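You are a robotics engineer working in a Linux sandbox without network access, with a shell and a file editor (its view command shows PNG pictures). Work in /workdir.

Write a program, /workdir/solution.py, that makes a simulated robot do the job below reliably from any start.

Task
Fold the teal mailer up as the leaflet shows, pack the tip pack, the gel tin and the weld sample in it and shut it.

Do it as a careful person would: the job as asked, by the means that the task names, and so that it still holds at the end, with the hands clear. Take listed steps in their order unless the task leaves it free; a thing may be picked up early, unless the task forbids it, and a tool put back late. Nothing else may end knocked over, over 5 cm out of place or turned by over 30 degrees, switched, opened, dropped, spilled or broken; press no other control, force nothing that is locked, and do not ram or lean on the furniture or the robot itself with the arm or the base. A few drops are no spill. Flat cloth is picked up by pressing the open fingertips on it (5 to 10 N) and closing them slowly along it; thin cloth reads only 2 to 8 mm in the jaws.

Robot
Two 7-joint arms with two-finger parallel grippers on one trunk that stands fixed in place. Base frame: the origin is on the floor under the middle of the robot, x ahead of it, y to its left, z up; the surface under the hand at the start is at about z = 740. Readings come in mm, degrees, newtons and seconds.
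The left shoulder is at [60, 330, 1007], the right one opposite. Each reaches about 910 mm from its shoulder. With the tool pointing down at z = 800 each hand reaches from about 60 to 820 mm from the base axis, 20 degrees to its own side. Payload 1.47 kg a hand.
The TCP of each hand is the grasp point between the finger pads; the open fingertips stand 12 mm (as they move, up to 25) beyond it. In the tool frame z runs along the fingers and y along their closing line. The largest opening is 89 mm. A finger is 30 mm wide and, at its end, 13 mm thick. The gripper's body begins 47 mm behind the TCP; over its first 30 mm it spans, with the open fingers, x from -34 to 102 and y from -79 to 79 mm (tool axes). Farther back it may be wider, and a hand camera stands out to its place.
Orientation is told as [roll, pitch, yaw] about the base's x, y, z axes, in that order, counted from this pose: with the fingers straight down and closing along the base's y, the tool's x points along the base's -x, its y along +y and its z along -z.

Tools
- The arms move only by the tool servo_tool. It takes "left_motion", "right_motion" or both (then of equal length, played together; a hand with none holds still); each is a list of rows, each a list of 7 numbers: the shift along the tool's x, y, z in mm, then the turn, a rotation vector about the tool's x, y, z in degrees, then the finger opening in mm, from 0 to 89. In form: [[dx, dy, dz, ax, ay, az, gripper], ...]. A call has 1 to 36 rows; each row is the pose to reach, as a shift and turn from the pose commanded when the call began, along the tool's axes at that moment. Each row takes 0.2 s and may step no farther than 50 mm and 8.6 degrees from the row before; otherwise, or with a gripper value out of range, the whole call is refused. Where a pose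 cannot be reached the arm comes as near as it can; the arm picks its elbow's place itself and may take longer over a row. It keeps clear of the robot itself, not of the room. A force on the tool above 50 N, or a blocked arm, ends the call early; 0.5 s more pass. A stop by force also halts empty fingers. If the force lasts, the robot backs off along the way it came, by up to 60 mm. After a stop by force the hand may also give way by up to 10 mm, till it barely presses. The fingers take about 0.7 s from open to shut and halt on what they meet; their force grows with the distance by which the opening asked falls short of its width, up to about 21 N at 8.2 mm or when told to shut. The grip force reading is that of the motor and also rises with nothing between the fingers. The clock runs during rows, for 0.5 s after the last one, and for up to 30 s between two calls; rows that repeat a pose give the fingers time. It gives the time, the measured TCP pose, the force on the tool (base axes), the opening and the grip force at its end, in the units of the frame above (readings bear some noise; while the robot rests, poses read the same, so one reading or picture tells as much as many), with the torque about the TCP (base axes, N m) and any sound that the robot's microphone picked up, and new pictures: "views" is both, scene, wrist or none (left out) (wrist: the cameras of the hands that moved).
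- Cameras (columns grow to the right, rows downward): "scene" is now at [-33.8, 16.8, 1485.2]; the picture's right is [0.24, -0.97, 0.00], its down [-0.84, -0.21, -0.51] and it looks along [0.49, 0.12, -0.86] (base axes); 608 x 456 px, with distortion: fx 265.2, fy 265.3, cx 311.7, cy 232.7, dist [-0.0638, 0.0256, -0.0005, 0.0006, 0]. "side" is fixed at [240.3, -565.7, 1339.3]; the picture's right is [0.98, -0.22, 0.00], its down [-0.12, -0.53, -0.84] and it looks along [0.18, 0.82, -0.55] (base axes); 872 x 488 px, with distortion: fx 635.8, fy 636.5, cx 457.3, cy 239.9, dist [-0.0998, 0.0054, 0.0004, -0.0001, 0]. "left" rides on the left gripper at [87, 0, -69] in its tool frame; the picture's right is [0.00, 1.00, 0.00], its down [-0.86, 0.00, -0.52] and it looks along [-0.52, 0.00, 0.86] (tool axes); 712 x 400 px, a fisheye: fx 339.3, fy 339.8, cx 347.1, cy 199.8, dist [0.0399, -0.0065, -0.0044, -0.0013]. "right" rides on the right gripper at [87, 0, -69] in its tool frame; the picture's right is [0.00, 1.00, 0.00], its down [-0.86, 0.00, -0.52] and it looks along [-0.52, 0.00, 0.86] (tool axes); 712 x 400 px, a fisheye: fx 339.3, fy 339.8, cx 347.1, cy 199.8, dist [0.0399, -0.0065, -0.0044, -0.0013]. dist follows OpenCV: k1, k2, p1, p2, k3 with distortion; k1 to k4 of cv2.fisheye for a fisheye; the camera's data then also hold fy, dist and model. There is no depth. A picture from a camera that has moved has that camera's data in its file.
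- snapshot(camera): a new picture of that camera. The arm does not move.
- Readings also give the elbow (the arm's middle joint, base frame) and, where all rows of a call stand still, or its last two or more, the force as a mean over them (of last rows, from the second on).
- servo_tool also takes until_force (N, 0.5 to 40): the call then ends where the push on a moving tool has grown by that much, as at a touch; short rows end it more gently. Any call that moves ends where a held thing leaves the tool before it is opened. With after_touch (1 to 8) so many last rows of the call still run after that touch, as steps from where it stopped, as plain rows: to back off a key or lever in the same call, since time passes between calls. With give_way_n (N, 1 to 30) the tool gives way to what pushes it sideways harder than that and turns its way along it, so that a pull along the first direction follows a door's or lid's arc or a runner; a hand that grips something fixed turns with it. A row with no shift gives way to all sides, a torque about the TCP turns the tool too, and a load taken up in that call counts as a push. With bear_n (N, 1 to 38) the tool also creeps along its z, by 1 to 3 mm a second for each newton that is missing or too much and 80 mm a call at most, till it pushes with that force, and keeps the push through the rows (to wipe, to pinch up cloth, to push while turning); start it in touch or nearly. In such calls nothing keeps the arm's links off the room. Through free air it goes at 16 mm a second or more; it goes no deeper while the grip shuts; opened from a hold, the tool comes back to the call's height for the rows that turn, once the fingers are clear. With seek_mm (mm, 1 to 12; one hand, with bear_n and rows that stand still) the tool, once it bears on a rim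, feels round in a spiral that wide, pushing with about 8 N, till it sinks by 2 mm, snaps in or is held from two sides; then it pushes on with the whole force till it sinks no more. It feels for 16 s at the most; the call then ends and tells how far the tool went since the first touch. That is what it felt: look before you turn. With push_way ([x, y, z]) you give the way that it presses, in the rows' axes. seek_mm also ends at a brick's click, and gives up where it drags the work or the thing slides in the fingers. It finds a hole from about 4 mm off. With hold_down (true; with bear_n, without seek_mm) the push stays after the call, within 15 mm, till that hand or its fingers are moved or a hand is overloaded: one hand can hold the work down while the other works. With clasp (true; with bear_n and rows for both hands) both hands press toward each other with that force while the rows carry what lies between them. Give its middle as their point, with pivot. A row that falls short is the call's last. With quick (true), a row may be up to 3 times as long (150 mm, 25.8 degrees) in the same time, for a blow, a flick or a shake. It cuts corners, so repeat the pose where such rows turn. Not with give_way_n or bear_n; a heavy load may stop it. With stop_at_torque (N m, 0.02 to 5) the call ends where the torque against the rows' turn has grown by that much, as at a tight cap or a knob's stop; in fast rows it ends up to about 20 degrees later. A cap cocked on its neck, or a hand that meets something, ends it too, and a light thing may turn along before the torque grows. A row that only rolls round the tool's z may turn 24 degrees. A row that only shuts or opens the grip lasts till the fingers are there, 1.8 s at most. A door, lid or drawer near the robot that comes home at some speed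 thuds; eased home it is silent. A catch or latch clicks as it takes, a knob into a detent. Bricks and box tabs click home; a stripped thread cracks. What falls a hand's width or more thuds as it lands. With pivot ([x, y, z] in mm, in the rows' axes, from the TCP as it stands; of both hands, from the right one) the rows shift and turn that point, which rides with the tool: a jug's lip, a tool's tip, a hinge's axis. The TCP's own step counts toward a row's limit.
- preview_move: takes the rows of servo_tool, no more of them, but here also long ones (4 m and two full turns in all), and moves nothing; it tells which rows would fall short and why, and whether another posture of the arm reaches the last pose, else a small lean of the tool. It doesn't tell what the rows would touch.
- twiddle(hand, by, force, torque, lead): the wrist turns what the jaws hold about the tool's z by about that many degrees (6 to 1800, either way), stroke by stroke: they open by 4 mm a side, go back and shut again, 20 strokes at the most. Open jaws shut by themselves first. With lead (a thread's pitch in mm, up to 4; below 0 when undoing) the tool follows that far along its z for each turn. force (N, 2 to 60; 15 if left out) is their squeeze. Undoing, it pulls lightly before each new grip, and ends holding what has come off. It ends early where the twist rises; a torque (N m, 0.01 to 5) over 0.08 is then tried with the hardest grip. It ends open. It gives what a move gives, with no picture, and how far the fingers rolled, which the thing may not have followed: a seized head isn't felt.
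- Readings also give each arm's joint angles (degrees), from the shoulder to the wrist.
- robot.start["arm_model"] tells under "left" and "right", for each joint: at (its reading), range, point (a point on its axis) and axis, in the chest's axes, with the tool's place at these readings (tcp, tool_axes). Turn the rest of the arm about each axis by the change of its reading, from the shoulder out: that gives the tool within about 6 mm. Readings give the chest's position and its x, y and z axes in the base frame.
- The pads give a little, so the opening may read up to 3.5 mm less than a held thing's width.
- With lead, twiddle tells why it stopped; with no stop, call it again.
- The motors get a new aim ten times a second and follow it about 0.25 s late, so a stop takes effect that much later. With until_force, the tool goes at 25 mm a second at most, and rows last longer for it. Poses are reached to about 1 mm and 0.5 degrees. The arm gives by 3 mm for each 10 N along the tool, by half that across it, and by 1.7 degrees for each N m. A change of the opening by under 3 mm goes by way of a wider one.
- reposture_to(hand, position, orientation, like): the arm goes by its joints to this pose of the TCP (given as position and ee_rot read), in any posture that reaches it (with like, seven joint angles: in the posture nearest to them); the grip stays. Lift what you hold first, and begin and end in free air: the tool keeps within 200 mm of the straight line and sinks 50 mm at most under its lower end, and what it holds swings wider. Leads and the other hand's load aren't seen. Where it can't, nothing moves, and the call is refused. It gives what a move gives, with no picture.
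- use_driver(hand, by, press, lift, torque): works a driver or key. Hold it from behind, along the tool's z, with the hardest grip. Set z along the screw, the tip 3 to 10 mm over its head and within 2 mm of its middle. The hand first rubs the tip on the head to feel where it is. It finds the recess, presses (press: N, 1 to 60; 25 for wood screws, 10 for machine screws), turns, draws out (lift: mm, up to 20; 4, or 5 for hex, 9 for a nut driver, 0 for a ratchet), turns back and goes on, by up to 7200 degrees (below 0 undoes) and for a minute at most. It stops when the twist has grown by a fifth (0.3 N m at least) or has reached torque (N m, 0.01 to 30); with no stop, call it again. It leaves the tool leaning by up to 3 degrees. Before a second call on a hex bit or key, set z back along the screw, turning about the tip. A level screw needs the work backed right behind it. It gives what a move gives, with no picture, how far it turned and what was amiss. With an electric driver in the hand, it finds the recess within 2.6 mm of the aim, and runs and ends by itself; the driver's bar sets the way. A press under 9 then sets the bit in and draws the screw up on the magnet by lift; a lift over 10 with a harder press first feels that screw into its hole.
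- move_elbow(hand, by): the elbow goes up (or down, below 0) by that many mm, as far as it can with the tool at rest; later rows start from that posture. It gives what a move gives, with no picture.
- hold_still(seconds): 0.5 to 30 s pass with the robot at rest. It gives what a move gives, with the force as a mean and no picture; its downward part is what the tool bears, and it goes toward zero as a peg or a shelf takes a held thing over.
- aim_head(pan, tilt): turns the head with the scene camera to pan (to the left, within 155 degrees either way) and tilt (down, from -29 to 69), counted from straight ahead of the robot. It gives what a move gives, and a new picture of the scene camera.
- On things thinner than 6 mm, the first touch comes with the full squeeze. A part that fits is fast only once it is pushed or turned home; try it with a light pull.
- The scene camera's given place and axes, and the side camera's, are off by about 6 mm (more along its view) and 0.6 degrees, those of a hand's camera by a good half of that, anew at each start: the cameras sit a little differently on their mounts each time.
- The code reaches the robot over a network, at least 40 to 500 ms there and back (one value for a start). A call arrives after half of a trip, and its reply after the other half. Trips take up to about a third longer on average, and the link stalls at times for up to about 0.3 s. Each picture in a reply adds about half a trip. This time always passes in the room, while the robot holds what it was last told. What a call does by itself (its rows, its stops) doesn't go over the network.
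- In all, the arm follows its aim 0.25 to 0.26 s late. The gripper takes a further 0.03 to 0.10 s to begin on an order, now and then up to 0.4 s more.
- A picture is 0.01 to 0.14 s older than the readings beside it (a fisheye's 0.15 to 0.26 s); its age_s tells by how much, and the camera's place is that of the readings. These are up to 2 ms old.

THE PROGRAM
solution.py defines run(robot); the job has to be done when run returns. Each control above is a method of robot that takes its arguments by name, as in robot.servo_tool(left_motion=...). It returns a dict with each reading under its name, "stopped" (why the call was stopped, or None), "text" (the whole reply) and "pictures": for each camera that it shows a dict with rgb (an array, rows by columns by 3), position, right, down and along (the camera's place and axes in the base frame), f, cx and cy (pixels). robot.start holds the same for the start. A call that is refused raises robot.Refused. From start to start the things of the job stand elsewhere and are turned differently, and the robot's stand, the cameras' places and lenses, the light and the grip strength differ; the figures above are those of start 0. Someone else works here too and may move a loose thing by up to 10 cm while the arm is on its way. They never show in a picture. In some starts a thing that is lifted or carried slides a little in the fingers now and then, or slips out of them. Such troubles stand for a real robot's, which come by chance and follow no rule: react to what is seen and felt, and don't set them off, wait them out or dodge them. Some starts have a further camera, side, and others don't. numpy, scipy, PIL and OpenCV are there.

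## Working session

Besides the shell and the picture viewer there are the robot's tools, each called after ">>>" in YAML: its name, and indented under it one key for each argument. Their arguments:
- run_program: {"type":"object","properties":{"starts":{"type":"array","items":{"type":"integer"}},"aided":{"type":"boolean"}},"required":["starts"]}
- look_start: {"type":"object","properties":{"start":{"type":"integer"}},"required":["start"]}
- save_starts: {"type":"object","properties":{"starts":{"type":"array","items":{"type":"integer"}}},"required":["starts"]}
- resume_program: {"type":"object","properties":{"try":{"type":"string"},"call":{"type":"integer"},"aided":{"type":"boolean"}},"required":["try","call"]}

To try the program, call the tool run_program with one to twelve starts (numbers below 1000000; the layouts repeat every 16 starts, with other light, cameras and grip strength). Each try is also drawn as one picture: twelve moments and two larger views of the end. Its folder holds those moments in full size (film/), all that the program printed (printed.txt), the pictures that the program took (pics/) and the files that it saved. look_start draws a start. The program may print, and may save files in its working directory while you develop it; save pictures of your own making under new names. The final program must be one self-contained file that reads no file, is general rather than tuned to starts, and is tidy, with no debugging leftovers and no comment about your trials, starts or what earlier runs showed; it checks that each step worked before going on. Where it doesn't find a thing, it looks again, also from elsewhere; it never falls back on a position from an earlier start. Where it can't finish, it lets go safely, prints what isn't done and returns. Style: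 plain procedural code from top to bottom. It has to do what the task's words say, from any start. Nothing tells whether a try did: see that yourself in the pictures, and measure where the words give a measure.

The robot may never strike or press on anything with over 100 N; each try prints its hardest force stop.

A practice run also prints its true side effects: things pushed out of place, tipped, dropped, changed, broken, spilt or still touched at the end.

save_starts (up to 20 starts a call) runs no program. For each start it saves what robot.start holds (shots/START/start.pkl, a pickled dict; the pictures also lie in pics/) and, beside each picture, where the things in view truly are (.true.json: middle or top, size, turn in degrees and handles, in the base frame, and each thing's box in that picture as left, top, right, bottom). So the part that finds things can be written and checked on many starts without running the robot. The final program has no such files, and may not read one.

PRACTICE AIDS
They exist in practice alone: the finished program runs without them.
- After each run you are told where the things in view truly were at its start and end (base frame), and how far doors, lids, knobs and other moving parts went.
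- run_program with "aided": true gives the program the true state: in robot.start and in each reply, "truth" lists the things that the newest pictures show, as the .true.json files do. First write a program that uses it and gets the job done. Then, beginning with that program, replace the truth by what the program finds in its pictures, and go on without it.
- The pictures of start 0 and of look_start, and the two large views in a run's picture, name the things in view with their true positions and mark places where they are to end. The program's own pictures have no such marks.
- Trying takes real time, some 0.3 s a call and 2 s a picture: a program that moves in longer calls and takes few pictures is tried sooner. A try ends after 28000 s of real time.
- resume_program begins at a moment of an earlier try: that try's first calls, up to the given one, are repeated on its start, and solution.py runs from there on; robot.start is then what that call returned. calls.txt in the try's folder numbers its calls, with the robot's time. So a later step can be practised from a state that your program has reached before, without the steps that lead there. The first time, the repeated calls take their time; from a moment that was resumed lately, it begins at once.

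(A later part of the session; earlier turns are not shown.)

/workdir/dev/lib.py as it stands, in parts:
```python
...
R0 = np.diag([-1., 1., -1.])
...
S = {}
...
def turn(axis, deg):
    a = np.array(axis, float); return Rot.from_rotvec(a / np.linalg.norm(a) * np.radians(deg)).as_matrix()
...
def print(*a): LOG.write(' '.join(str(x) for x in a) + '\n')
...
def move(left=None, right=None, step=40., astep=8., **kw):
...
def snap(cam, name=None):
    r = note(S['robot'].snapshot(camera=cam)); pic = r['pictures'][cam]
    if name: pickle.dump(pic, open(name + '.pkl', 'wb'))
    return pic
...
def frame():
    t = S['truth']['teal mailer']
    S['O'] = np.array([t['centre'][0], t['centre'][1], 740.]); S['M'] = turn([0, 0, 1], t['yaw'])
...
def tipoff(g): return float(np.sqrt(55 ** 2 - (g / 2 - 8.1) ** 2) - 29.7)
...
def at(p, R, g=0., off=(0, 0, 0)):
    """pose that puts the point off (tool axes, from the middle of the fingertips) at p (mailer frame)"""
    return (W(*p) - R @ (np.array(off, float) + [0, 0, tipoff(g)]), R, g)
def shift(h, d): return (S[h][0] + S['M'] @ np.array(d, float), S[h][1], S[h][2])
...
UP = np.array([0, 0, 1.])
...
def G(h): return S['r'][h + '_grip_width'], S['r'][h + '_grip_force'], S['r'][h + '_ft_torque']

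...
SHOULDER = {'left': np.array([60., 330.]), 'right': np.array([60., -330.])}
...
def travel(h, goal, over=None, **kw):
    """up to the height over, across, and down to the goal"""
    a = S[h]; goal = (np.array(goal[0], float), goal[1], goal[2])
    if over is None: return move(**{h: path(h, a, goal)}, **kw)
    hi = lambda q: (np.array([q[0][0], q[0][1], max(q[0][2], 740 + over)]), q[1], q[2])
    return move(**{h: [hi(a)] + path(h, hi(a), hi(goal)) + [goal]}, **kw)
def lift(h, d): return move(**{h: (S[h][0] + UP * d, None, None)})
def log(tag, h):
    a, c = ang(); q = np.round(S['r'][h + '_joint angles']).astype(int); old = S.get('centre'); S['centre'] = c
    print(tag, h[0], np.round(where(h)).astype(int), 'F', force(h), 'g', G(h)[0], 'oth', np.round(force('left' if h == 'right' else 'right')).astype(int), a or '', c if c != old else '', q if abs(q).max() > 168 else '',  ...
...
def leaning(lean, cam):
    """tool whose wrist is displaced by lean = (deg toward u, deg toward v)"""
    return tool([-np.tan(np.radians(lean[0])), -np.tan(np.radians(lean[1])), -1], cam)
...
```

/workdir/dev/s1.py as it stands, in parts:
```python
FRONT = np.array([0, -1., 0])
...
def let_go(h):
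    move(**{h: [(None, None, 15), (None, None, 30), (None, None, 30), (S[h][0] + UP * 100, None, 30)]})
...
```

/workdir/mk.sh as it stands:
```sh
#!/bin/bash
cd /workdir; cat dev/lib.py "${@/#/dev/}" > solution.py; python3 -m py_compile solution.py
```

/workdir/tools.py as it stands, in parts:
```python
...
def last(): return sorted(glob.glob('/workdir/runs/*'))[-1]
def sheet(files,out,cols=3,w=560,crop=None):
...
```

```bash
cd /workdir && cat tools.py off.py lay.py
```

```text
import numpy as np, cv2, json, glob, os, sys
def load(png):
    c=json.load(open(png[:-4]+'.json')); c['rgb']=cv2.imread(png)[:,:,::-1].copy(); return c
def project(c,P):
    P=np.asarray(P,float); d=P-np.array(c['position'])
    x=d@np.array(c['right']); y=d@np.array(c['down']); z=d@np.array(c['along']); k=c['dist']
    if c['model']=='fisheye':
        r=np.hypot(x,y)+1e-9; t=np.arctan2(r,z); td=t*(1+k[0]*t**2+k[1]*t**4+k[2]*t**6+k[3]*t**8)
        a,b=x/r*td,y/r*td
    else:
        x=x/z;y=y/z;r2=x*x+y*y; s=1+k[0]*r2+k[1]*r2**2+k[4]*r2**3
        a=x*s+2*k[2]*x*y+k[3]*(r2+2*x*x); b=y*s+k[2]*(r2+2*y*y)+2*k[3]*x*y
    return np.stack([c['f']*a+c['cx'],c['fy']*b+c['cy']],-1)
def ortho(c,O,yaw,ur,vr,z,s=2):
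    u=np.arange(ur[0],ur[1],1/s); v=np.arange(vr[1],vr[0],-1/s); U,V=np.meshgrid(u,v)
    a=np.radians(yaw); P=np.stack([O[0]+U*np.cos(a)-V*np.sin(a),O[1]+U*np.sin(a)+V*np.cos(a),U*0+z],-1)
    q=project(c,P).astype(np.float32); return cv2.remap(c['rgb'][:,:,::-1],q[...,0],q[...,1],cv2.INTER_CUBIC)
def last(): return sorted(glob.glob('/workdir/runs/*'))[-1]
def sheet(files,out,cols=3,w=560,crop=None):
    ims=[]
    for f in files:
        im=cv2.imread(f)
        if crop and 'side' in f: im=im[crop[1]:crop[3],crop[0]:crop[2]]
        im=cv2.resize(im,(w,int(im.shape[0]*w/im.shape[1])),interpolation=cv2.INTER_CUBIC if w>im.shape[1] else cv2.INTER_AREA)
        cv2.putText(im,os.path.basename(f)[:-4],(5,16),0,.5,(0,255,255),1); ims.append(im)
    h=max(i.shape[0] for i in ims); ims=[cv2.copyMakeBorder(i,0,h-i.shape[0],0,0,0) for i in ims]
    while len(ims)%cols: ims.append(ims[0]*0)
    cv2.imwrite(out,np.vstack([np.hstack(ims[i:i+cols]) for i in range(0,len(ims),cols)]))
import pickle,builtins,os,lay
os.chdir('/workdir/tmp'); exec(open('/workdir/dev/lib.py').read()); os.chdir('/workdir'); print=builtins.print
def layout(s):
    S['start']=pickle.load(open(f'shots/{s}/start.pkl','rb')); S['truth']=lay.truth(s); frame()
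def setframe(x,y,yaw): S['O']=np.array([x,y,740.]); S['M']=turn(UP,yaw)
def spheres(h,q,g=50):
    p,R,P=fk(h,q); out=[]
    def seg(a,b,r,n=6): out.extend((*(a+(b-a)*t),r) for t in np.linspace(0,1,n))
    seg(P[0]-[0,0,250],P[0],65); seg(P[0],P[2],62); seg(P[2],P[3],62,2); seg(P[3],P[4],58,8); seg(P[4],P[6],50,3); seg(P[6]-R[:,2]*110,P[6],45,4)
    T=lambda *a:p+R@np.array(a,float)
    seg(T(0,-30,-75),T(0,30,-75),36,3); seg(T(0,-15,-115),T(0,15,-115),38,2); seg(T(-42,0,-85),T(-42,0,-105),20,2); seg(T(30,0,-110),T(87,0,-72),14,4); seg(T(87,0,-72),T(87,0,-72),20,1)
    for s in (-1,1): seg(T(0,s*(g/2+30),-40),T(0,s*(g/2+5),8),15,4)
    return np.array(out)
def clear(ql,qr,gl=0,gr=50):
    a,b=spheres('left',ql,gl),spheres('right',qr,gr); D=np.linalg.norm(a[:,None,:3]-b[None,:,:3],axis=2)-a[:,None,3]-b[None,:,3]
    i,j=np.unravel_index(D.argmin(),D.shape); return int(D.min()),int(i),int(j)
from scipy.spatial import cKDTree
def fill(poly,d=3.):
    p=np.array(poly,np.float32); lo,hi=p.min(0),p.max(0)
    g=[(x,y) for x in np.arange(lo[0],hi[0],d) for y in np.arange(lo[1],hi[1],d) if cv2.pointPolygonTest(p,(float(x),float(y)),False)>=0]
    for a,b in zip(p,np.roll(p,-1,0)): g+=list(np.linspace(a,b,int(np.linalg.norm(a-b)/d)+2))
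    return np.array(g)
FILL={n:fill(v[3]) for n,v in PANELS.items()}
def parts(g):
    t=tipoff(g); B={'body0':(-25,25,-53,53,-82,-47),'body1':(-36,36,-50,50,-160,-82),'wrist':(-42,42,-42,42,-250,-160),'box':(-57,-33,-22,22,-120,-82),'cam':(75,110,-14,14,-100,-68),'boom':(35,80,-6,6,-128,-90)}
    for s in (1,-1):
        f=lambda a,b:tuple(sorted((s*a,s*b)))
        B['kn%d'%s]=(-7,7,*f(50,85),-90,-58); B['kb%d'%s]=(-7,7,*f(62,78),-58,-45); B['link%d'%s]=(-14,14,*f(g/2,g/2+30),t-68,t-42); B['fin%d'%s]=(-15,15,*f(g/2,g/2+13),t-42,t-10); B['tip%d'%s]=(-15,15,*f(g/2,g/2+7),t-10,t)
    return B
def gap(pose,pts,skip=()):
    p,R,g=pose; q=(pts-p)@R; best=(999,'')
    for n,b in parts(g).items():
        if n.startswith(skip): continue
        b=np.array(b).reshape(3,2); d=np.maximum(b[:,0]-q,q-b[:,1]); m=d.max(1); v=np.where(m>0,np.linalg.norm(np.maximum(d,0),axis=1),m).min()
        best=min(best,(round(float(v)),n))
    return best
def world(n,folds): return placed(n,FILL[n],folds)@S['M'].T+S['O']
def gaps(pose,folds,touch=(),names=None):
    return min((*gap(pose,world(n,folds),('tip','fin') if n in touch else ()),n) for n in names or PANELS)
def cloud(pose):
    p,R,g=pose; return np.vstack([np.stack(np.meshgrid(*[np.linspace(b[2*i],b[2*i+1],int((b[2*i+1]-b[2*i])/10)+2) for i in range(3)]),-1).reshape(-1,3) for b in parts(g).values()])@R.T+p
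def hands(a,b): return gap(a,cloud(b))
exec(open('/workdir/dev/s1.py').read())
import json,glob,numpy as np,cv2,tools
def truth(s):
    T={}
    for f in glob.glob(f'shots/{s}/pics/*.true.json'):
        t=json.load(open(f)); L=t if isinstance(t,list) else t.get('things',t)
        for x in L: T[x['name']]=x
    return T
HALF=[(0,-109.5),(112,-107),(138,-92),(138,-55),(151,-52),(215,-45.5),(215,45.5),(151,52),(138,55),(138,92),(112,107),(90,109),(110,130),(123,160),(123,188),(83,202),(78,250),(60,260),(0,260)]
OUT=np.array(HALF+[(-u,v) for u,v in HALF[::-1]])
if __name__=='__main__':
  ims=[]
  for s in range(16):
    T=truth(s); c=tools.load(f'shots/{s}/pics/000_scene.png'); k=.36
    im=tools.ortho(c,(0,0),-90,(-750,400),(100,900),740,k)
    P=lambda x,y:(int((750-y)*k),int((900-x)*k))
    m=T['teal mailer']; a=np.radians(m['yaw']); Rm=np.array([[np.cos(a),-np.sin(a)],[np.sin(a),np.cos(a)]])
    cv2.polylines(im,[np.array([P(*(Rm@q+m['centre'][:2])) for q in OUT])],True,(0,255,255),1)
    for n in ('tip pack','gel tin','weld sample'):
        if n in T: cv2.circle(im,P(*T[n]['centre'][:2]),10,(0,0,255),1)
    cv2.putText(im,f"{s} {m['centre'][:2]} {m['yaw']}",(3,14),0,.45,(255,255,255),1); ims.append(im)
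  cv2.imwrite('tmp/a.png',np.vstack([np.hstack(ims[i:i+4]) for i in range(0,16,4)]))
```

View /workdir/start0/pics/000_scene.png

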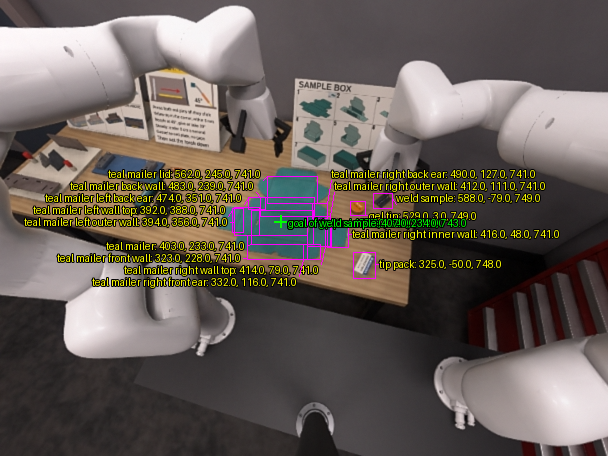

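```bash
cd /workdir && ls runs | tail -5 && ls runs/043* runs/043*/pics | head -60 && ./lg 1 | grep -v "^in\|^table\|^$" | tail -50; ls tmp | head -50
```

```text
039_start0
040_start0
041_start0
042_start0
043_start0
runs/043_start0:
calls.txt
cp_over_l.pkl
cp_over_r.pkl
cp_side_r.pkl
film
film.png
log.txt
pics
printed.txt
solution.py

runs/043_start0/pics:
252_left.json
252_left.png
263_right.json
263_right.png
275_right.json
275_right.png
282_right.json
282_right.png
285_right.json
285_right.png
306_right.json
306_right.png
== /workdir/runs/043_start0
upR l [-124 -10 72] F [-0.9 0.9 -0.6] g 49.0 oth [ 2 -1 19] {L top:14, L outer:88, L fr ear:89, L bk ear:89} [361, 246, 742], -89, 0] 
break l [-110 -12 69] F [-1.7 0.4 0.8] g 54.9 oth [ 2 -2 19] {L top:24, L inner:13, L outer:90, L fr ear:90} 
break l [-100 -11 62] F [-2.5 -0.4 2.9] g 55.8 oth [ 1 -2 18] {L top:42, L inner:19} [361, 246, 741], -89, 0] 
break l [-94 -10 55] F [-2. -0.4 3.9] g 56.0 oth [ 1 -2 19] {L top:62} 
over l [-81 -11 54] F [-1.1 -0.7 1.9] g 56.0 oth [ 1 -1 18] {L top:69, L inner:16} 
down l [-83 -11 29] F [0.9 1.3 1.6] g 31.5 oth [ 1 -2 18] {L top:88, L inner:63, L outer:88} [361, 246, 742], -89, 0] [-40 -18 49 164 15 30 175] 
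pinch l [-92 -10 30] F [ 8.2 -0.7 4.8] g 12.6 oth [ 1 -1 18] {L top:71, L inner:109, L outer:90} [-46 -21 55 164 20 31 170] 
shut l [-90 -10 31] F [-2.8 0.2 0.4] g 9.6 oth [ 1 -2 19] {L top:66, L inner:114} 
tug l [-90 -10 30] F [-3.3 -0.9 7.5] g 9.6 oth [-1 -2 18] [361, 246, 741], -89, 0] 
tug l [-90 -10 28] F [-2.5 -2.6 14.8] g 9.6 oth [ 1 -1 18] {L top:74, L inner:107} 
tug l [-90 -9 24] F [-1.5 -1.2 14.4] g 9.6 oth [ 0 -1 18] {L top:75, L inner:105} 
off l [-89 -11 76] F [-0.2 0.2 -0.5] g 0.0 oth [ 1 -1 19] {L inner:104} [361, 246, 742], -89, 0] 
top l [-89 -10 61] F [-0.3 -2.1 8.5] g 0.0 oth [ 0 -2 18] {L top:81, L inner:98} [361, 246, 741], -89, 0] heard:click
side {R top:1, R fr ear:86, R bk ear:83, L top:81, L inner:98, L outer:90, L fr ear:89} [361, 246, 742], -89, 0]
== checkpoint over_l 440.2
hold l [-90 -31 34] F [-2.2 -1.7 3.7] g 9.6 oth [ 0 -1 18] {L inner:100} 
 !! R err 228.6 1.0 stopped in row 3 (R hand):the held thing L the tool;
posture R 0.0 [ -48 24 109 113 -21 71 -114]
held {L fr ear:89, L top:81, L inner:100, L outer:90, L bk ear:89, fr:83, bk:85, lid:2} [363, 245, 742], -89, 0]
lifted r [187 -10 36] F [ 5.8 -0.4 1.5] g 41.7 oth [-5 -1 1] {R inner:12, R top:12, R outer:3} [362, 247, 741], -89, 0] 
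lifted r [159 -9 63] F [3.7 0.1 3.4] g 40.8 oth [-4 -1 0] {R inner:34, R top:32, R outer:0} [362, 247, 742], -89, 0] 
released r [204 -10 16] F [-0.8 0.2 -0.3] g 40.0 oth [ 1 -1 0] {R inner:14, R top:12} [363, 245, 741], -89, 0] 
scooped r [147 -9 46] F [ 1.6 -0.2 0.5] g 40.2 oth [-1 1 1] {R inner:30, R top:28, R outer:11} [363, 246, 742], -89, 0] 
grasped r [164 -10 41] F [-1. -0.3 -0.1] g 3.2 oth [ 1 -1 0] [363, 245, 742], -89, 1] 
half r [140 -10 79] F [ 0.8 -0.4 -1.3] g 2.7 oth [-1 0 1] {R inner:14, R top:16, R outer:46} [363, 245, 744], -89, 1] 
up r [ 93 -10 93] F [ 1.3 -1.1 -1. ] g 3.9 oth [-2 1 0] {R inner:-7, R top:6, R outer:88, R fr ear:89, R bk ear:89} [363, 246, 743], -89, 1] 
opened r [135 -10 82] F [-0.2 0.5 -0.1] g 16.0 oth [-1 1 -1] {R inner:4, L top:80, L inner:101, R top:15, R outer:53, R fr ear:87} [362, 245, 742], -89, 0] 
off r [192 -9 131] F [0.2 0.3 1. ] g 16.0 oth [0 0 0] 
== checkpoint side_r 507.6
upR r [125 -11 71] F [-0.2 0.4 -0.1] g 49.7 oth [ 0 -1 0] {R top:16, R outer:86, R fr ear:89} [363, 246, 741], -89, 0] 
break r [112 -9 68] F [ 2. -0.7 0.6] g 54.4 oth [-2 1 0] {R top:27, R inner:11, R outer:90, R fr ear:90} [363, 246, 742], -89, 0] 
break r [100 -10 62] F [ 1.7 -0.1 2.4] g 55.3 oth [-2 -2 2] {R top:42, R inner:18} [363, 246, 741], -89, 0] 
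break r [94 -9 55] F [ 2.3 -0.3 3.5] g 55.7 oth [-2 0 2] {R top:63} 
over r [81 -8 53] F [ 2. -0. 1.2] g 55.7 oth [-2 0 2] {R top:70, R inner:15} 
down r [85 -9 30] F [-1.8 0. 1.9] g 30.8 oth [2 0 1] {R top:88, R inner:64} [363, 245, 742], -89, 0] 
pinch r [ 93 -10 30] F [-4.9 1. 0.3] g 12.5 oth [5 1 1] {R top:70, R inner:110} [362, 243, 742], -89, 0] 
shut r [ 91 -10 30] F [-3.1 0.7 0.2] g 9.1 oth [ 3 -1 0] {R top:65, R inner:115} [362, 244, 742], -89, 0] 
tug r [ 90 -10 29] F [ 0.8 -0.3 5.6] g 9.1 oth [0 0 0] [362, 245, 741], -89, 0] 
tug r [ 90 -10 28] F [ 3.4 -2.4 11.4] g 9.1 oth [-1 1 -1] {R top:69, R inner:111} 
tug r [90 -9 26] F [ 3.1 -1.1 13.4] g 9.6 oth [ 0 0 -1] {R top:74, R inner:106} [362, 245, 742], -89, 0] 
off r [89 -9 76] F [ 0.5 0.6 -0.7] g 0.0 oth [0 0 0] {R inner:105} 
top r [88 -9 61] F [ 0.2 -1.5 9.5] g 0.0 oth [-2 -1 -1] {R top:83, R inner:97} [363, 246, 742], -89, 0] heard:click
side {L fr ear:89, L top:79, L inner:102, L outer:90, L bk ear:89, R top:83, fr:83, R inner:97, R outer:90} [363, 245, 742], -89, 0]
== checkpoint over_r 539.5
a.png
b.png
c.png
log.txt
m0.png
m1.png
t.py
```

```bash
cd /workdir && ls runs/043*/film && python3 -c "
import tools,glob
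f=sorted(glob.glob('runs/043_start0/film/*'))
print(f)
tools.sheet(f[-2:]+['runs/043_start0/pics/306_right.png'],'tmp/a.png',2,700)
"
```

```text
00_303s.png
01_320s.png
02_340s.png
03_358s.png
04_378s.png
05_401s.png
06_424s.png
07_447s.png
08_471s.png
09_496s.png
10_522s.png
11_540s.png
['runs/043_start0/film/00_303s.png', 'runs/043_start0/film/01_320s.png', 'runs/043_start0/film/02_340s.png', 'runs/043_start0/film/03_358s.png', 'runs/043_start0/film/04_378s.png', 'runs/043_start0/film/05_401s.png', 'runs/043_start0/film/06_424s.png', 'runs/043_start0/film/07_447s.png', 'runs/043_start0/film/08_471s.png', 'runs/043_start0/film/09_496s.png', 'runs/043_start0/film/10_522s.png', 'runs/043_start0/film/11_540s.png']
```

View /workdir/tmp/a.png

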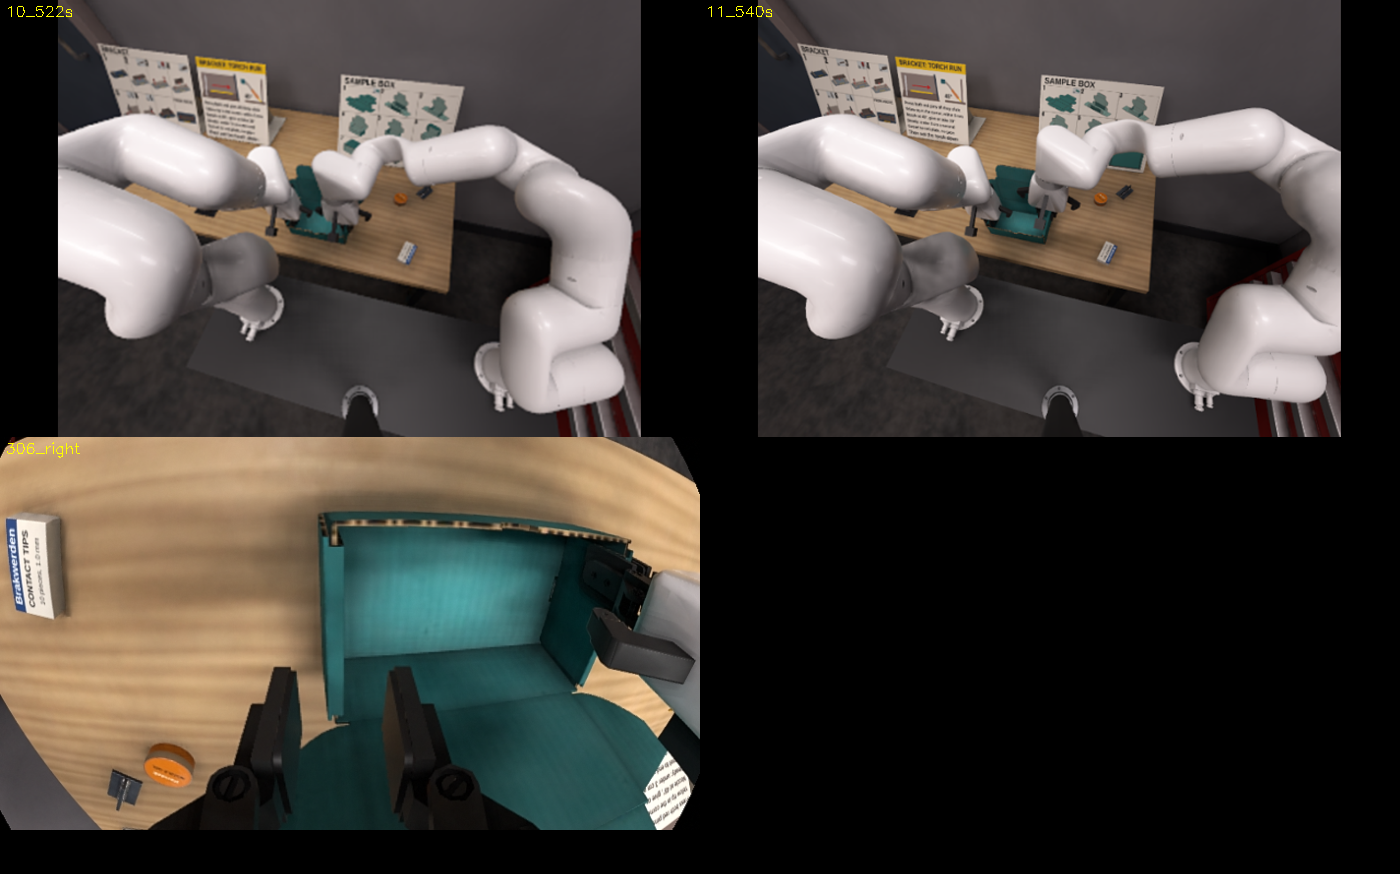

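```bash
cd /workdir && cat > dev/s2.py <<'EOF'
ITEMS = (('tip pack', 40, 3, -44), ('gel tin', 47, 3, 43), ('weld sample', 4, 7, -2))
def upright(heading_deg): return turn(UP, heading_deg + 180) @ R0
def pack_one(name, width, z, u):
    h = 'right'; t = S['truth'][name]; c = np.array([*t['centre'][:2], 740. + z]); print(t)
    w = c[:2] - SHOULDER[h]; az = np.degrees(np.arctan2(w[1], w[0]))
    hd = az + 90 if name == 'gel tin' else az - 20 + (t['yaw'] - az + 20) % 180
    R = upright(hd); g = width + 24; P = lambda dz, g: (c + UP * (tipoff(width) + dz), R, g)
    travel(h, P(110, g), 200); snap(h); move(right=[P(30, g)]); move(right=P(0, g), step=12)
    move(right=[P(0, width), P(0, 0)] + [P(0, 0)] * 3); log('grasp', h); print(G(h))
    move(right=P(90, 0), step=25); log('lifted', h)
    lean = -np.sign(u) * 12 * (abs(u) > 20); R = leaning((lean, -4), FRONT)
    Q = lambda dz, g: (at((u, 0, 2.7 + z + dz), R, width)[0], R, g)
    travel(h, Q(85, 0)); snap(h); move(right=Q(20, 0), step=15); log('in', h)
    move(right=Q(2 + abs(lean) * .4, 0), step=5); log('down', h)
    move(right=[(None, None, width + 7)] * 4); log('open', h)
    move(right=(S[h][0] - R[:, 2] * 95, None, None), step=20); log('out', h); snap(h); print(S['truth'][name])
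def pack(robot):
    for c in ('scene', 'side', 'right'): snap(c)
    frame(); lift('right', 40)
    for name, width, z, u in ITEMS: pack_one(name, width, z, u)
EOF
echo 'def main(robot): stages(robot, first, second, carry, front, back, ears_r, ears_l, restore, side_l, over_l, side_r, over_r, pack)' > dev/m.py
./mk.sh s1.py s2.py m.py && ./rs 43 over_r
```

```text
try 043_start0 call (0.0, 258)
```

>>> resume_program:
  try: "043_start0"
  call: 258
  aided: true

```text
start 0: the program ran to its end; ended at 550 s after 13 calls; force stops 0; side effects: sample box left side is still touched; sample box left inner is still touched; sb tips is still touched; picture: runs/044_start0/film.png
truly, at the start (base frame, mm): teal mailer middle [403.0, 233.0, 741.0], turned -86.0 degrees; tip pack middle [325.0, -50.0, 748.0], turned 165.0 degrees; teal mailer inside top [407.0, 234.0, 743.0], turned -86.0 degrees; gel tin middle [529.0, 3.0, 749.0], turned -124.0 degrees; weld sample middle [588.0, -79.0, 749.0], turned 147.0 degrees; teal mailer right inner wall middle [416.0, 48.0, 741.0], turned to -0.0 degrees (shut 90.0, open 0.0); teal mailer right wall top middle [414.0, 79.0, 741.0], turned to -0.0 degrees (shut 90.0, open 0.0); teal mailer right outer wall middle [412.0, 111.0, 741.0], turned to -0.0 degrees (shut 90.0, open 0.0); teal mailer right back ear middle [490.0, 127.0, 741.0], turned to 0.0 degrees (shut 90.0, open 0.0); teal mailer back wall middle [483.0, 239.0, 741.0], turned to -0.0 degrees (shut 90.0, open 0.0); teal mailer left back ear middle [474.0, 351.0, 741.0], turned to 0.0 degrees (shut 90.0, open 0.0); teal mailer left outer wall middle [394.0, 356.0, 741.0], turned to -0.0 degrees (shut 90.0, open 0.0); teal mailer right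 front ear middle [332.0, 116.0, 741.0], turned to -0.0 degrees (shut 90.0, open 0.0); teal mailer lid middle [562.0, 245.0, 741.0], turned to -0.0 degrees (shut 90.0, open 0.0); teal mailer left wall top middle [392.0, 388.0, 741.0], turned to -0.0 degrees (shut 90.0, open 0.0); teal mailer front wall middle [323.0, 228.0, 741.0], turned to 0.0 degrees (shut 90.0, open 0.0)
truly, at the end (base frame, mm): teal mailer middle [365.0, 247.0, 744.0], turned -89.0 degrees; tip pack middle [358.0, 242.0, 835.0], turned 179.0 degrees; teal mailer inside top [369.0, 247.0, 745.0], turned -89.0 degrees; gel tin middle [529.0, 3.0, 749.0], turned -124.0 degrees; weld sample middle [588.0, -79.0, 749.0], turned 147.0 degrees; teal mailer left front ear middle [330.0, 337.0, 772.0], turned to 89.4 degrees (shut 90.0, open 0.0); teal mailer left wall top middle [363.0, 338.0, 800.0], turned to 78.8 degrees (shut 90.0, open 0.0); teal mailer left inner wall middle [363.0, 334.0, 773.0], turned to 101.5 degrees (shut 90.0, open 0.0); teal mailer left outer wall middle [363.0, 341.0, 771.0], turned to 89.7 degrees (shut 90.0, open 0.0); teal mailer lid middle [423.0, 251.0, 852.0], turned to 2.2 degrees (shut 90.0, open 0.0); teal mailer left back ear middle [394.0, 338.0, 771.0], turned to 89.4 degrees (shut 90.0, open 0.0); teal mailer right wall top middle [367.0, 158.0, 805.0], turned to 79.9 degrees (shut 90.0, open 0.0); teal mailer front wall middle [310.0, 246.0, 772.0], turned to 83.1 degrees (shut 90.0, open 0.0); teal mailer tuck flap middle [429.0, 253.0, 926.0], turned to -5.8 degrees (shut 90.0, open 0.0); teal mailer back wall middle [419.0, 249.0, 773.0], turned to 85.1 degrees (shut 90.0, open 0.0); teal mailer left lid wing middle [421.0, 354.0, 849.0], turned to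 0.1 degrees (shut 90.0, open 0.0)
truly, parts that move: teal mailer right inner wall turns from 90 (shut) to 0 (open) degrees: -0 at the start, -9 to 115.9 on the way, 99.2 at the end; teal mailer right wall top turns from 90 (shut) to 0 (open) degrees: -0 at the start, -0 to 88 on the way, 79.9 at the end; teal mailer right outer wall turns from 90 (shut) to 0 (open) degrees: -0 at the start, -0.1 to 90.5 on the way, 89.5 at the end; teal mailer right back ear turns from 90 (shut) to 0 (open) degrees: 0 at the start, 0 to 90.2 on the way, 90.2 at the end; teal mailer back wall turns from 90 (shut) to 0 (open) degrees: -0 at the start, -0 to 85.7 on the way, 85.1 at the end; teal mailer left back ear turns from 90 (shut) to 0 (open) degrees: 0 at the start, 0 to 90.1 on the way, 89.4 at the end; teal mailer left outer wall turns from 90 (shut) to 0 (open) degrees: -0 at the start, -0 to 90.5 on the way, 89.7 at the end; teal mailer right front ear turns from 90 (shut) to 0 (open) degrees: -0 at the start, -0 to 90.3 on the way, 89.4 at the end
```

```bash
cd /workdir && ./lg 1 | tail -22
```

```text
== /workdir/runs/044_start0
{name:tip pack, centre:[325, -50, 748], size:[70, 40, 17], yaw:165, tilt:0, foot_top_z:[740, 757]}
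grasp r [295 -43 2] F [0. 0. 0.4] g 40.3 oth [ 0 -1 0] {R inner:99} [364, 245, 742], -89, 0] 
(40.3, 20.7, [0.05, 0, -0.02])
lifted r [295 -44 93] F [-0.2 0.4 -1.4] g 40.3 oth [-1 -1 1] [363, 245, 742], -89, 0] 
 !! R err 46.3 1.6 R hand out of reach, approached as far as the arm can:row 8 (row 8:the arm would meet the other arm; short by 8.0 mm and 0.0 degrees)
ABORT
 L tip [-92.5 -31.7 33.4] F [-7.8 1.8 0. ] q [-39 -24 43 167 32 35 156] sw-16 
 R tip [ 2.1 -4.4 91.8] F [ 9.3 -1.7 1.4] q [ -82 -41 134 94 41 50 -142] sw-28 
abort {L fr ear:89, L top:79, L inner:102, L outer:90, lid:2, L bk ear:89, R top:80, fr:83, tuck flap:-6, bk:85} [365, 247, 744], -89, 1]
```

```bash
cd /workdir && python3 - <<'EOF'
s=open('dev/s2.py').read()
s=s.replace("""def pack(robot):
    for c""","""def pack(robot):
    let_go('left'); move(left=[shift('left', (-60, 0, 100)), shift('left', (-200, 0, 130))])
    for c""")
open('dev/s2.py','w').write(s)
EOF
./mk.sh s1.py s2.py m.py && ./rs 43 over_r
```

```text
try 043_start0 call (0.0, 258)
```

>>> resume_program:
  try: "043_start0"
  call: 258
  aided: true

```text
start 0: the program ran to its end; ended at 615 s after 46 calls; force stops 0; side effects: none; picture: runs/045_start0/film.png
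truly, at the start (base frame, mm): teal mailer middle [403.0, 233.0, 741.0], turned -86.0 degrees; tip pack middle [325.0, -50.0, 748.0], turned 165.0 degrees; teal mailer inside top [407.0, 234.0, 743.0], turned -86.0 degrees; gel tin middle [529.0, 3.0, 749.0], turned -124.0 degrees; weld sample middle [588.0, -79.0, 749.0], turned 147.0 degrees; teal mailer right inner wall middle [416.0, 48.0, 741.0], turned to -0.0 degrees (shut 90.0, open 0.0); teal mailer right wall top middle [414.0, 79.0, 741.0], turned to -0.0 degrees (shut 90.0, open 0.0); teal mailer right outer wall middle [412.0, 111.0, 741.0], turned to -0.0 degrees (shut 90.0, open 0.0); teal mailer right back ear middle [490.0, 127.0, 741.0], turned to 0.0 degrees (shut 90.0, open 0.0); teal mailer back wall middle [483.0, 239.0, 741.0], turned to -0.0 degrees (shut 90.0, open 0.0); teal mailer left back ear middle [474.0, 351.0, 741.0], turned to 0.0 degrees (shut 90.0, open 0.0); teal mailer left outer wall middle [394.0, 356.0, 741.0], turned to -0.0 degrees (shut 90.0, open 0.0); teal mailer right front ear middle [332.0, 116.0, 741.0], turned to -0.0 degrees (shut 90.0, open 0.0); teal mailer lid middle [562.0, 245.0, 741.0], turned to -0.0 degrees (shut 90.0, open 0.0); teal mailer left wall top middle [392.0, 388.0, 741.0], turned to -0.0 degrees (shut 90.0, open 0.0); teal mailer front wall middle [323.0, 228.0, 741.0], turned to 0.0 degrees (shut 90.0, open 0.0)
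truly, at the end (base frame, mm): teal mailer middle [293.0, 364.0, 741.0], turned -112.0 degrees; tip pack middle [309.0, 401.0, 751.0], turned 160.0 degrees; teal mailer inside top [296.0, 363.0, 743.0], turned -112.0 degrees; gel tin middle [365.0, 204.0, 749.0], turned -67.0 degrees; weld sample middle [361.0, 250.0, 749.0], turned -178.0 degrees; teal mailer right lid wing middle [298.0, 251.0, 850.0], turned to 0.0 degrees (shut 90.0, open 0.0); teal mailer lid middle [336.0, 347.0, 849.0], turned to 2.2 degrees (shut 90.0, open 0.0); teal mailer tuck flap middle [335.0, 347.0, 924.0], turned to -5.8 degrees (shut 90.0, open 0.0); teal mailer right wall top middle [259.0, 280.0, 800.0], turned to 79.2 degrees (shut 90.0, open 0.0); teal mailer right back ear middle [286.0, 270.0, 769.0], turned to 89.5 degrees (shut 90.0, open 0.0); teal mailer back wall middle [340.0, 345.0, 771.0], turned to 91.3 degrees (shut 90.0, open 0.0); teal mailer right inner wall middle [261.0, 284.0, 773.0], turned to 99.9 degrees (shut 90.0, open 0.0); teal mailer right outer wall middle [258.0, 277.0, 771.0], turned to 89.6 degrees (shut 90.0, open 0.0); teal mailer right front ear middle [229.0, 292.0, 772.0], turned to 89.4 degrees (shut 90.0, open 0.0); teal mailer left lid wing middle [374.0, 443.0, 850.0], turned to 0.1 degrees (shut 90.0, open 0.0); teal mailer front wall middle [241.0, 384.0, 770.0], turned to 83.1 degrees (shut 90.0, open 0.0)
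truly, parts that move: teal mailer right inner wall turns from 90 (shut) to 0 (open) degrees: -0 at the start, -0 to 99.9 on the way, 99.9 at the end; teal mailer right wall top turns from 90 (shut) to 0 (open) degrees: -0 at the start, -0 to 80 on the way, 79.2 at the end; teal mailer right outer wall turns from 90 (shut) to 0 (open) degrees: -0 at the start, -0 to 89.6 on the way, 89.6 at the end; teal mailer right back ear turns from 90 (shut) to 0 (open) degrees: 0 at the start, 0 to 89.5 on the way, 89.5 at the end; teal mailer back wall turns from 90 (shut) to 0 (open) degrees: -0 at the start, -0 to 91.3 on the way, 91.3 at the end; teal mailer left back ear turns from 90 (shut) to 0 (open) degrees: 0 at the start, 0 to 89.5 on the way, 89.5 at the end; teal mailer left outer wall turns from 90 (shut) to 0 (open) degrees: -0 at the start, -0 to 89.7 on the way, 89.6 at the end; teal mailer right front ear turns from 90 (shut) to 0 (open) degrees: -0 at the start, -0 to 89.4 on the way, 89.4 at the end
```

```bash
cd /workdir && ./lg 1 | tail -32; python3 -c "
import tools,glob
f=sorted(glob.glob(tools.last()+'/pics/*right.png'))
tools.sheet(f[-9:],'tmp/a.png',3,520)
"
```

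```text
== /workdir/runs/045_start0
{name:tip pack, centre:[325, -50, 748], size:[70, 40, 17], yaw:165, tilt:0, foot_top_z:[740, 757]}
grasp r [296 -43 3] F [-0.4 0.4 1.3] g 39.7 oth [ 0 -1 0] {R top:80, R inner:99, L top:78} [364, 246, 741], -89, 0] 
(39.7, 20.9, [-0.03, 0.03, -0.02])
lifted r [294 -41 92] F [-0. -0.2 -1.9] g 39.7 oth [ 0 -1 -1] 
in r [-44 1 25] F [-0.5 0. -1.1] g 39.7 oth [-1 0 0] 
down r [-44 1 12] F [ 0.1 0.6 -1.6] g 39.7 oth [0 0 0] 
open r [-43 1 14] F [ 0.2 -0. 0. ] g 47.0 oth [ 0 1 -1] 
out r [-23 -6 106] F [-0.5 -0.9 -1.1] g 47.0 oth [0 0 0] 
{name:tip pack, centre:[364, 289, 751], size:[70, 40, 17], yaw:-179, tilt:0, foot_top_z:[743, 760]}
{name:gel tin, centre:[529, 3, 749], size:[47, 47, 18], yaw:-124, tilt:0, foot_top_z:[740, 758]}
grasp r [245 162 1] F [-0.5 0. 0.5] g 46.9 oth [0 0 0] {lid:1} [368, 244, 741], -86, 0] 
(46.9, 20.5, [0, 0.02, 0.01])
lifted r [245 161 93] F [-0.6 -0.2 0.1] g 46.9 oth [ 0 -1 0] {tuck flap:-7} 
in r [42 1 25] F [ 0.7 0.3 -0.2] g 46.9 oth [0 0 0] {R lid wing:1, bk:91, lid:3, tuck flap:-6} [301, 364, 741], -107, 0] 
down r [43 1 13] F [-0.6 -1. 3.1] g 46.9 oth [ 0 0 -1] [300, 364, 742], -107, 0] 
open r [43 1 16] F [-0.1 0.4 3.2] g 54.2 oth [0 0 0] [300, 364, 741], -107, 0] 
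out r [ 22 -6 108] F [ 0.2 -0.2 -0.2] g 54.2 oth [0 0 0] [295, 364, 741], -110, 0] 
{name:gel tin, centre:[365, 204, 749], size:[47, 47, 18], yaw:-67, tilt:0, foot_top_z:[740, 758]}
{name:weld sample, centre:[588, -79, 749], size:[60, 36, 19], yaw:147, tilt:0, foot_top_z:[740, 759]}
grasp r [329 219 10] F [0.4 0.1 0.9] g 3.9 oth [0 0 0] 
(3.9, 3.2, [0.01, -0.01, 0.01])
lifted r [329 221 98] F [-0. -0.8 -1. ] g 3.9 oth [-1 0 0] 
in r [-2 1 29] F [-0.5 -0.4 0.2] g 3.9 oth [1 0 0] 
down r [-4 -1 19] F [ 1. -0.9 7.3] g 3.9 oth [-1 0 -1] [295, 364, 742], -110, 0] 
open r [-5 -1 19] F [ 0.2 -0.8 0.2] g 10.8 oth [-1 -1 0] {R lid wing:0, lid:1} [295, 364, 741], -110, 0] 
out r [ -1 -6 105] F [-0.4 -0.5 1.1] g 10.8 oth [0 0 0] {lid:2} [293, 364, 741], -112, 0] 
{name:weld sample, centre:[361, 250, 749], size:[60, 36, 19], yaw:-178, tilt:0, foot_top_z:[740, 759]}
== checkpoint pack 614.4
```

View /workdir/tmp/a.png

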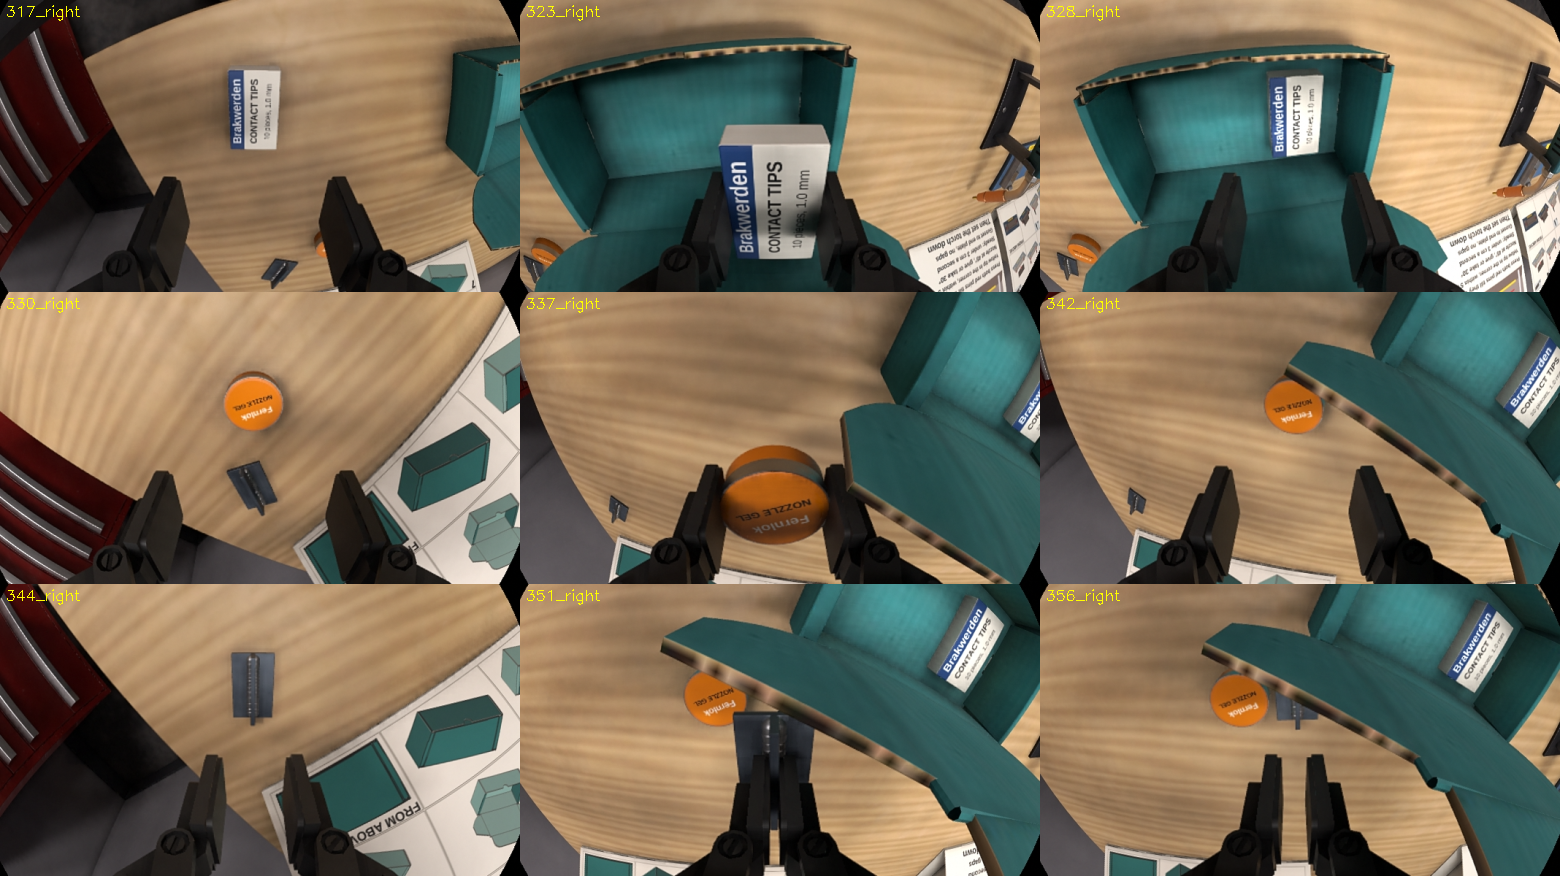

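```bash
cd /workdir && python3 - <<'EOF'
s=open('dev/s2.py').read()
s=s.replace("""    travel(h, P(110, g), 200); snap(h)""","""    gate = lambda g: at((250, -10, 110), leaning((0, 0), FRONT), g)
    travel(h, gate(g)); travel(h, P(110, g)); snap(h)""")
s=s.replace("""    travel(h, Q(85, 0)); snap(h)""","""    travel(h, gate(0)); travel(h, Q(85, 0)); snap(h); frame()
    pass""")
s=s.replace("""    pass; move""","""    move""")
open('dev/s2.py','w').write(s)
EOF
./mk.sh s1.py s2.py m.py && ./rs 43 over_r
```

```text
try 043_start0 call (0.0, 258)
```

>>> resume_program:
  try: "043_start0"
  call: 258
  aided: true

```text
start 0: the program ran to its end; ended at 619 s after 52 calls; force stops 0; side effects: none; picture: runs/046_start0/film.png
truly, at the start (base frame, mm): teal mailer middle [403.0, 233.0, 741.0], turned -86.0 degrees; tip pack middle [325.0, -50.0, 748.0], turned 165.0 degrees; teal mailer inside top [407.0, 234.0, 743.0], turned -86.0 degrees; gel tin middle [529.0, 3.0, 749.0], turned -124.0 degrees; weld sample middle [588.0, -79.0, 749.0], turned 147.0 degrees; teal mailer right inner wall middle [416.0, 48.0, 741.0], turned to -0.0 degrees (shut 90.0, open 0.0); teal mailer right wall top middle [414.0, 79.0, 741.0], turned to -0.0 degrees (shut 90.0, open 0.0); teal mailer right outer wall middle [412.0, 111.0, 741.0], turned to -0.0 degrees (shut 90.0, open 0.0); teal mailer right back ear middle [490.0, 127.0, 741.0], turned to 0.0 degrees (shut 90.0, open 0.0); teal mailer back wall middle [483.0, 239.0, 741.0], turned to -0.0 degrees (shut 90.0, open 0.0); teal mailer left back ear middle [474.0, 351.0, 741.0], turned to 0.0 degrees (shut 90.0, open 0.0); teal mailer left outer wall middle [394.0, 356.0, 741.0], turned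 to -0.0 degrees (shut 90.0, open 0.0); teal mailer right front ear middle [332.0, 116.0, 741.0], turned to -0.0 degrees (shut 90.0, open 0.0); teal mailer lid middle [562.0, 245.0, 741.0], turned to -0.0 degrees (shut 90.0, open 0.0); teal mailer left wall top middle [392.0, 388.0, 741.0], turned to -0.0 degrees (shut 90.0, open 0.0); teal mailer front wall middle [323.0, 228.0, 741.0], turned to 0.0 degrees (shut 90.0, open 0.0)
truly, at the end (base frame, mm): teal mailer middle [364.0, 246.0, 741.0], turned -89.0 degrees; tip pack middle [363.0, 289.0, 751.0], turned -180.0 degrees; teal mailer inside top [368.0, 246.0, 743.0], turned -89.0 degrees; gel tin middle [366.0, 202.0, 752.0], turned -67.0 degrees; weld sample middle [366.0, 248.0, 752.0], turned -179.0 degrees; teal mailer lid middle [422.0, 246.0, 849.0], turned to 2.2 degrees (shut 90.0, open 0.0); teal mailer tuck flap middle [428.0, 246.0, 924.0], turned to -5.8 degrees (shut 90.0, open 0.0); teal mailer front wall middle [309.0, 245.0, 770.0], turned to 83.1 degrees (shut 90.0, open 0.0); teal mailer left wall top middle [362.0, 336.0, 800.0], turned to 78.2 degrees (shut 90.0, open 0.0); teal mailer right wall top middle [365.0, 155.0, 800.0], turned to 80.0 degrees (shut 90.0, open 0.0); teal mailer back wall middle [418.0, 246.0, 771.0], turned to 85.2 degrees (shut 90.0, open 0.0); teal mailer left lid wing middle [421.0, 349.0, 849.0], turned to 0.1 degrees (shut 90.0, open 0.0); teal mailer right lid wing middle [424.0, 143.0, 849.0], turned to 0.2 degrees (shut 90.0, open 0.0); teal mailer left inner wall middle [362.0, 332.0, 773.0], turned to 100.9 degrees (shut 90.0, open 0.0); teal mailer right inner wall middle [365.0, 159.0, 773.0], turned to 99.2 degrees (shut 90.0, open 0.0); teal mailer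 left front ear middle [330.0, 335.0, 772.0], turned to 89.4 degrees (shut 90.0, open 0.0)
truly, parts that move: teal mailer right inner wall turns from 90 (shut) to 0 (open) degrees: -0 at the start, -0 to 99.2 on the way, 99.2 at the end; teal mailer right wall top turns from 90 (shut) to 0 (open) degrees: -0 at the start, -0 to 80 on the way, 80 at the end; teal mailer right outer wall turns from 90 (shut) to 0 (open) degrees: -0 at the start, -0 to 89.5 on the way, 89.5 at the end; teal mailer right back ear turns from 90 (shut) to 0 (open) degrees: 0 at the start, 0 to 89.4 on the way, 89.4 at the end; teal mailer back wall turns from 90 (shut) to 0 (open) degrees: -0 at the start, -0 to 85.2 on the way, 85.2 at the end; teal mailer left back ear turns from 90 (shut) to 0 (open) degrees: 0 at the start, 0 to 89.4 on the way, 89.4 at the end; teal mailer left outer wall turns from 90 (shut) to 0 (open) degrees: -0 at the start, -0 to 89.7 on the way, 89.6 at the end; teal mailer right front ear turns from 90 (shut) to 0 (open) degrees: -0 at the start, -0 to 89.4 on the way, 89.4 at the end
```

```bash
cd /workdir && ./lg 1 | tail -32; python3 -c "
import tools,glob
f=sorted(glob.glob(tools.last()+'/pics/*right.png'))
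tools.sheet(f[-2:],'tmp/a.png',2,600)
"
```

```text
== /workdir/runs/046_start0
{name:tip pack, centre:[325, -50, 748], size:[70, 40, 17], yaw:165, tilt:0, foot_top_z:[740, 757]}
grasp r [296 -43 3] F [ 0.8 -0.8 0. ] g 40.0 oth [ 0 -1 1] {R top:80, R inner:99, L top:78} [364, 246, 741], -89, 0] 
(40, 19.6, [0.01, 0.02, -0.02])
lifted r [296 -44 93] F [-0.4 -0.6 -2. ] g 40.0 oth [ 0 -1 0] 
in r [-44 0 26] F [-0.5 0.2 -1.7] g 40.0 oth [0 0 0] 
down r [-43 0 13] F [-0. -1.1 -1. ] g 40.0 oth [1 0 0] 
open r [-43 0 14] F [ 0.7 -0.7 -0.2] g 47.3 oth [0 0 0] 
out r [-23 -6 106] F [-0.1 0.3 0.1] g 47.3 oth [0 0 0] 
{name:tip pack, centre:[363, 289, 751], size:[70, 40, 17], yaw:-180, tilt:0, foot_top_z:[743, 760]}
{name:gel tin, centre:[529, 3, 749], size:[47, 47, 18], yaw:-124, tilt:0, foot_top_z:[740, 758]}
grasp r [244 161 2] F [-0.2 -0.1 0. ] g 46.8 oth [ 0 -1 0] 
(46.8, 20.3, [-0.01, 0, -0.05])
lifted r [246 161 92] F [ 0.2 -0.1 -0.2] g 46.8 oth [1 0 0] 
in r [43 1 24] F [-0.6 0.7 0.4] g 46.8 oth [0 1 0] 
down r [44 1 12] F [ 0.3 0.9 -0.8] g 46.8 oth [-1 0 1] 
open r [43 0 14] F [ 0.2 -0.5 0.1] g 54.2 oth [ 0 -1 0] 
out r [ 23 -8 107] F [-0.6 -0.1 0. ] g 54.2 oth [0 1 0] 
{name:gel tin, centre:[366, 202, 752], size:[47, 47, 18], yaw:-67, tilt:0, foot_top_z:[743, 761]}
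{name:weld sample, centre:[588, -79, 749], size:[60, 36, 19], yaw:147, tilt:0, foot_top_z:[740, 759]}
grasp r [330 218 8] F [ 0.2 -0. -0.7] g 3.8 oth [ 0 0 -2] 
(3.8, 2.9, [-0.01, 0, -0.01])
lifted r [330 218 99] F [-0.5 -0.1 -1.1] g 3.8 oth [ 0 -1 0] 
in r [-1 0 30] F [ 0.3 -0. -0.2] g 3.8 oth [-1 -1 0] 
down r [-2 2 12] F [ 0.4 -0. -0.3] g 3.8 oth [0 0 0] 
open r [-2 1 12] F [ 0.4 -0. 0. ] g 10.7 oth [-1 0 0] 
out r [ -2 -5 107] F [0.1 0.1 0.5] g 10.7 oth [0 0 0] 
{name:weld sample, centre:[366, 248, 752], size:[60, 36, 19], yaw:-179, tilt:0, foot_top_z:[743, 762]}
== checkpoint pack 618.4
```

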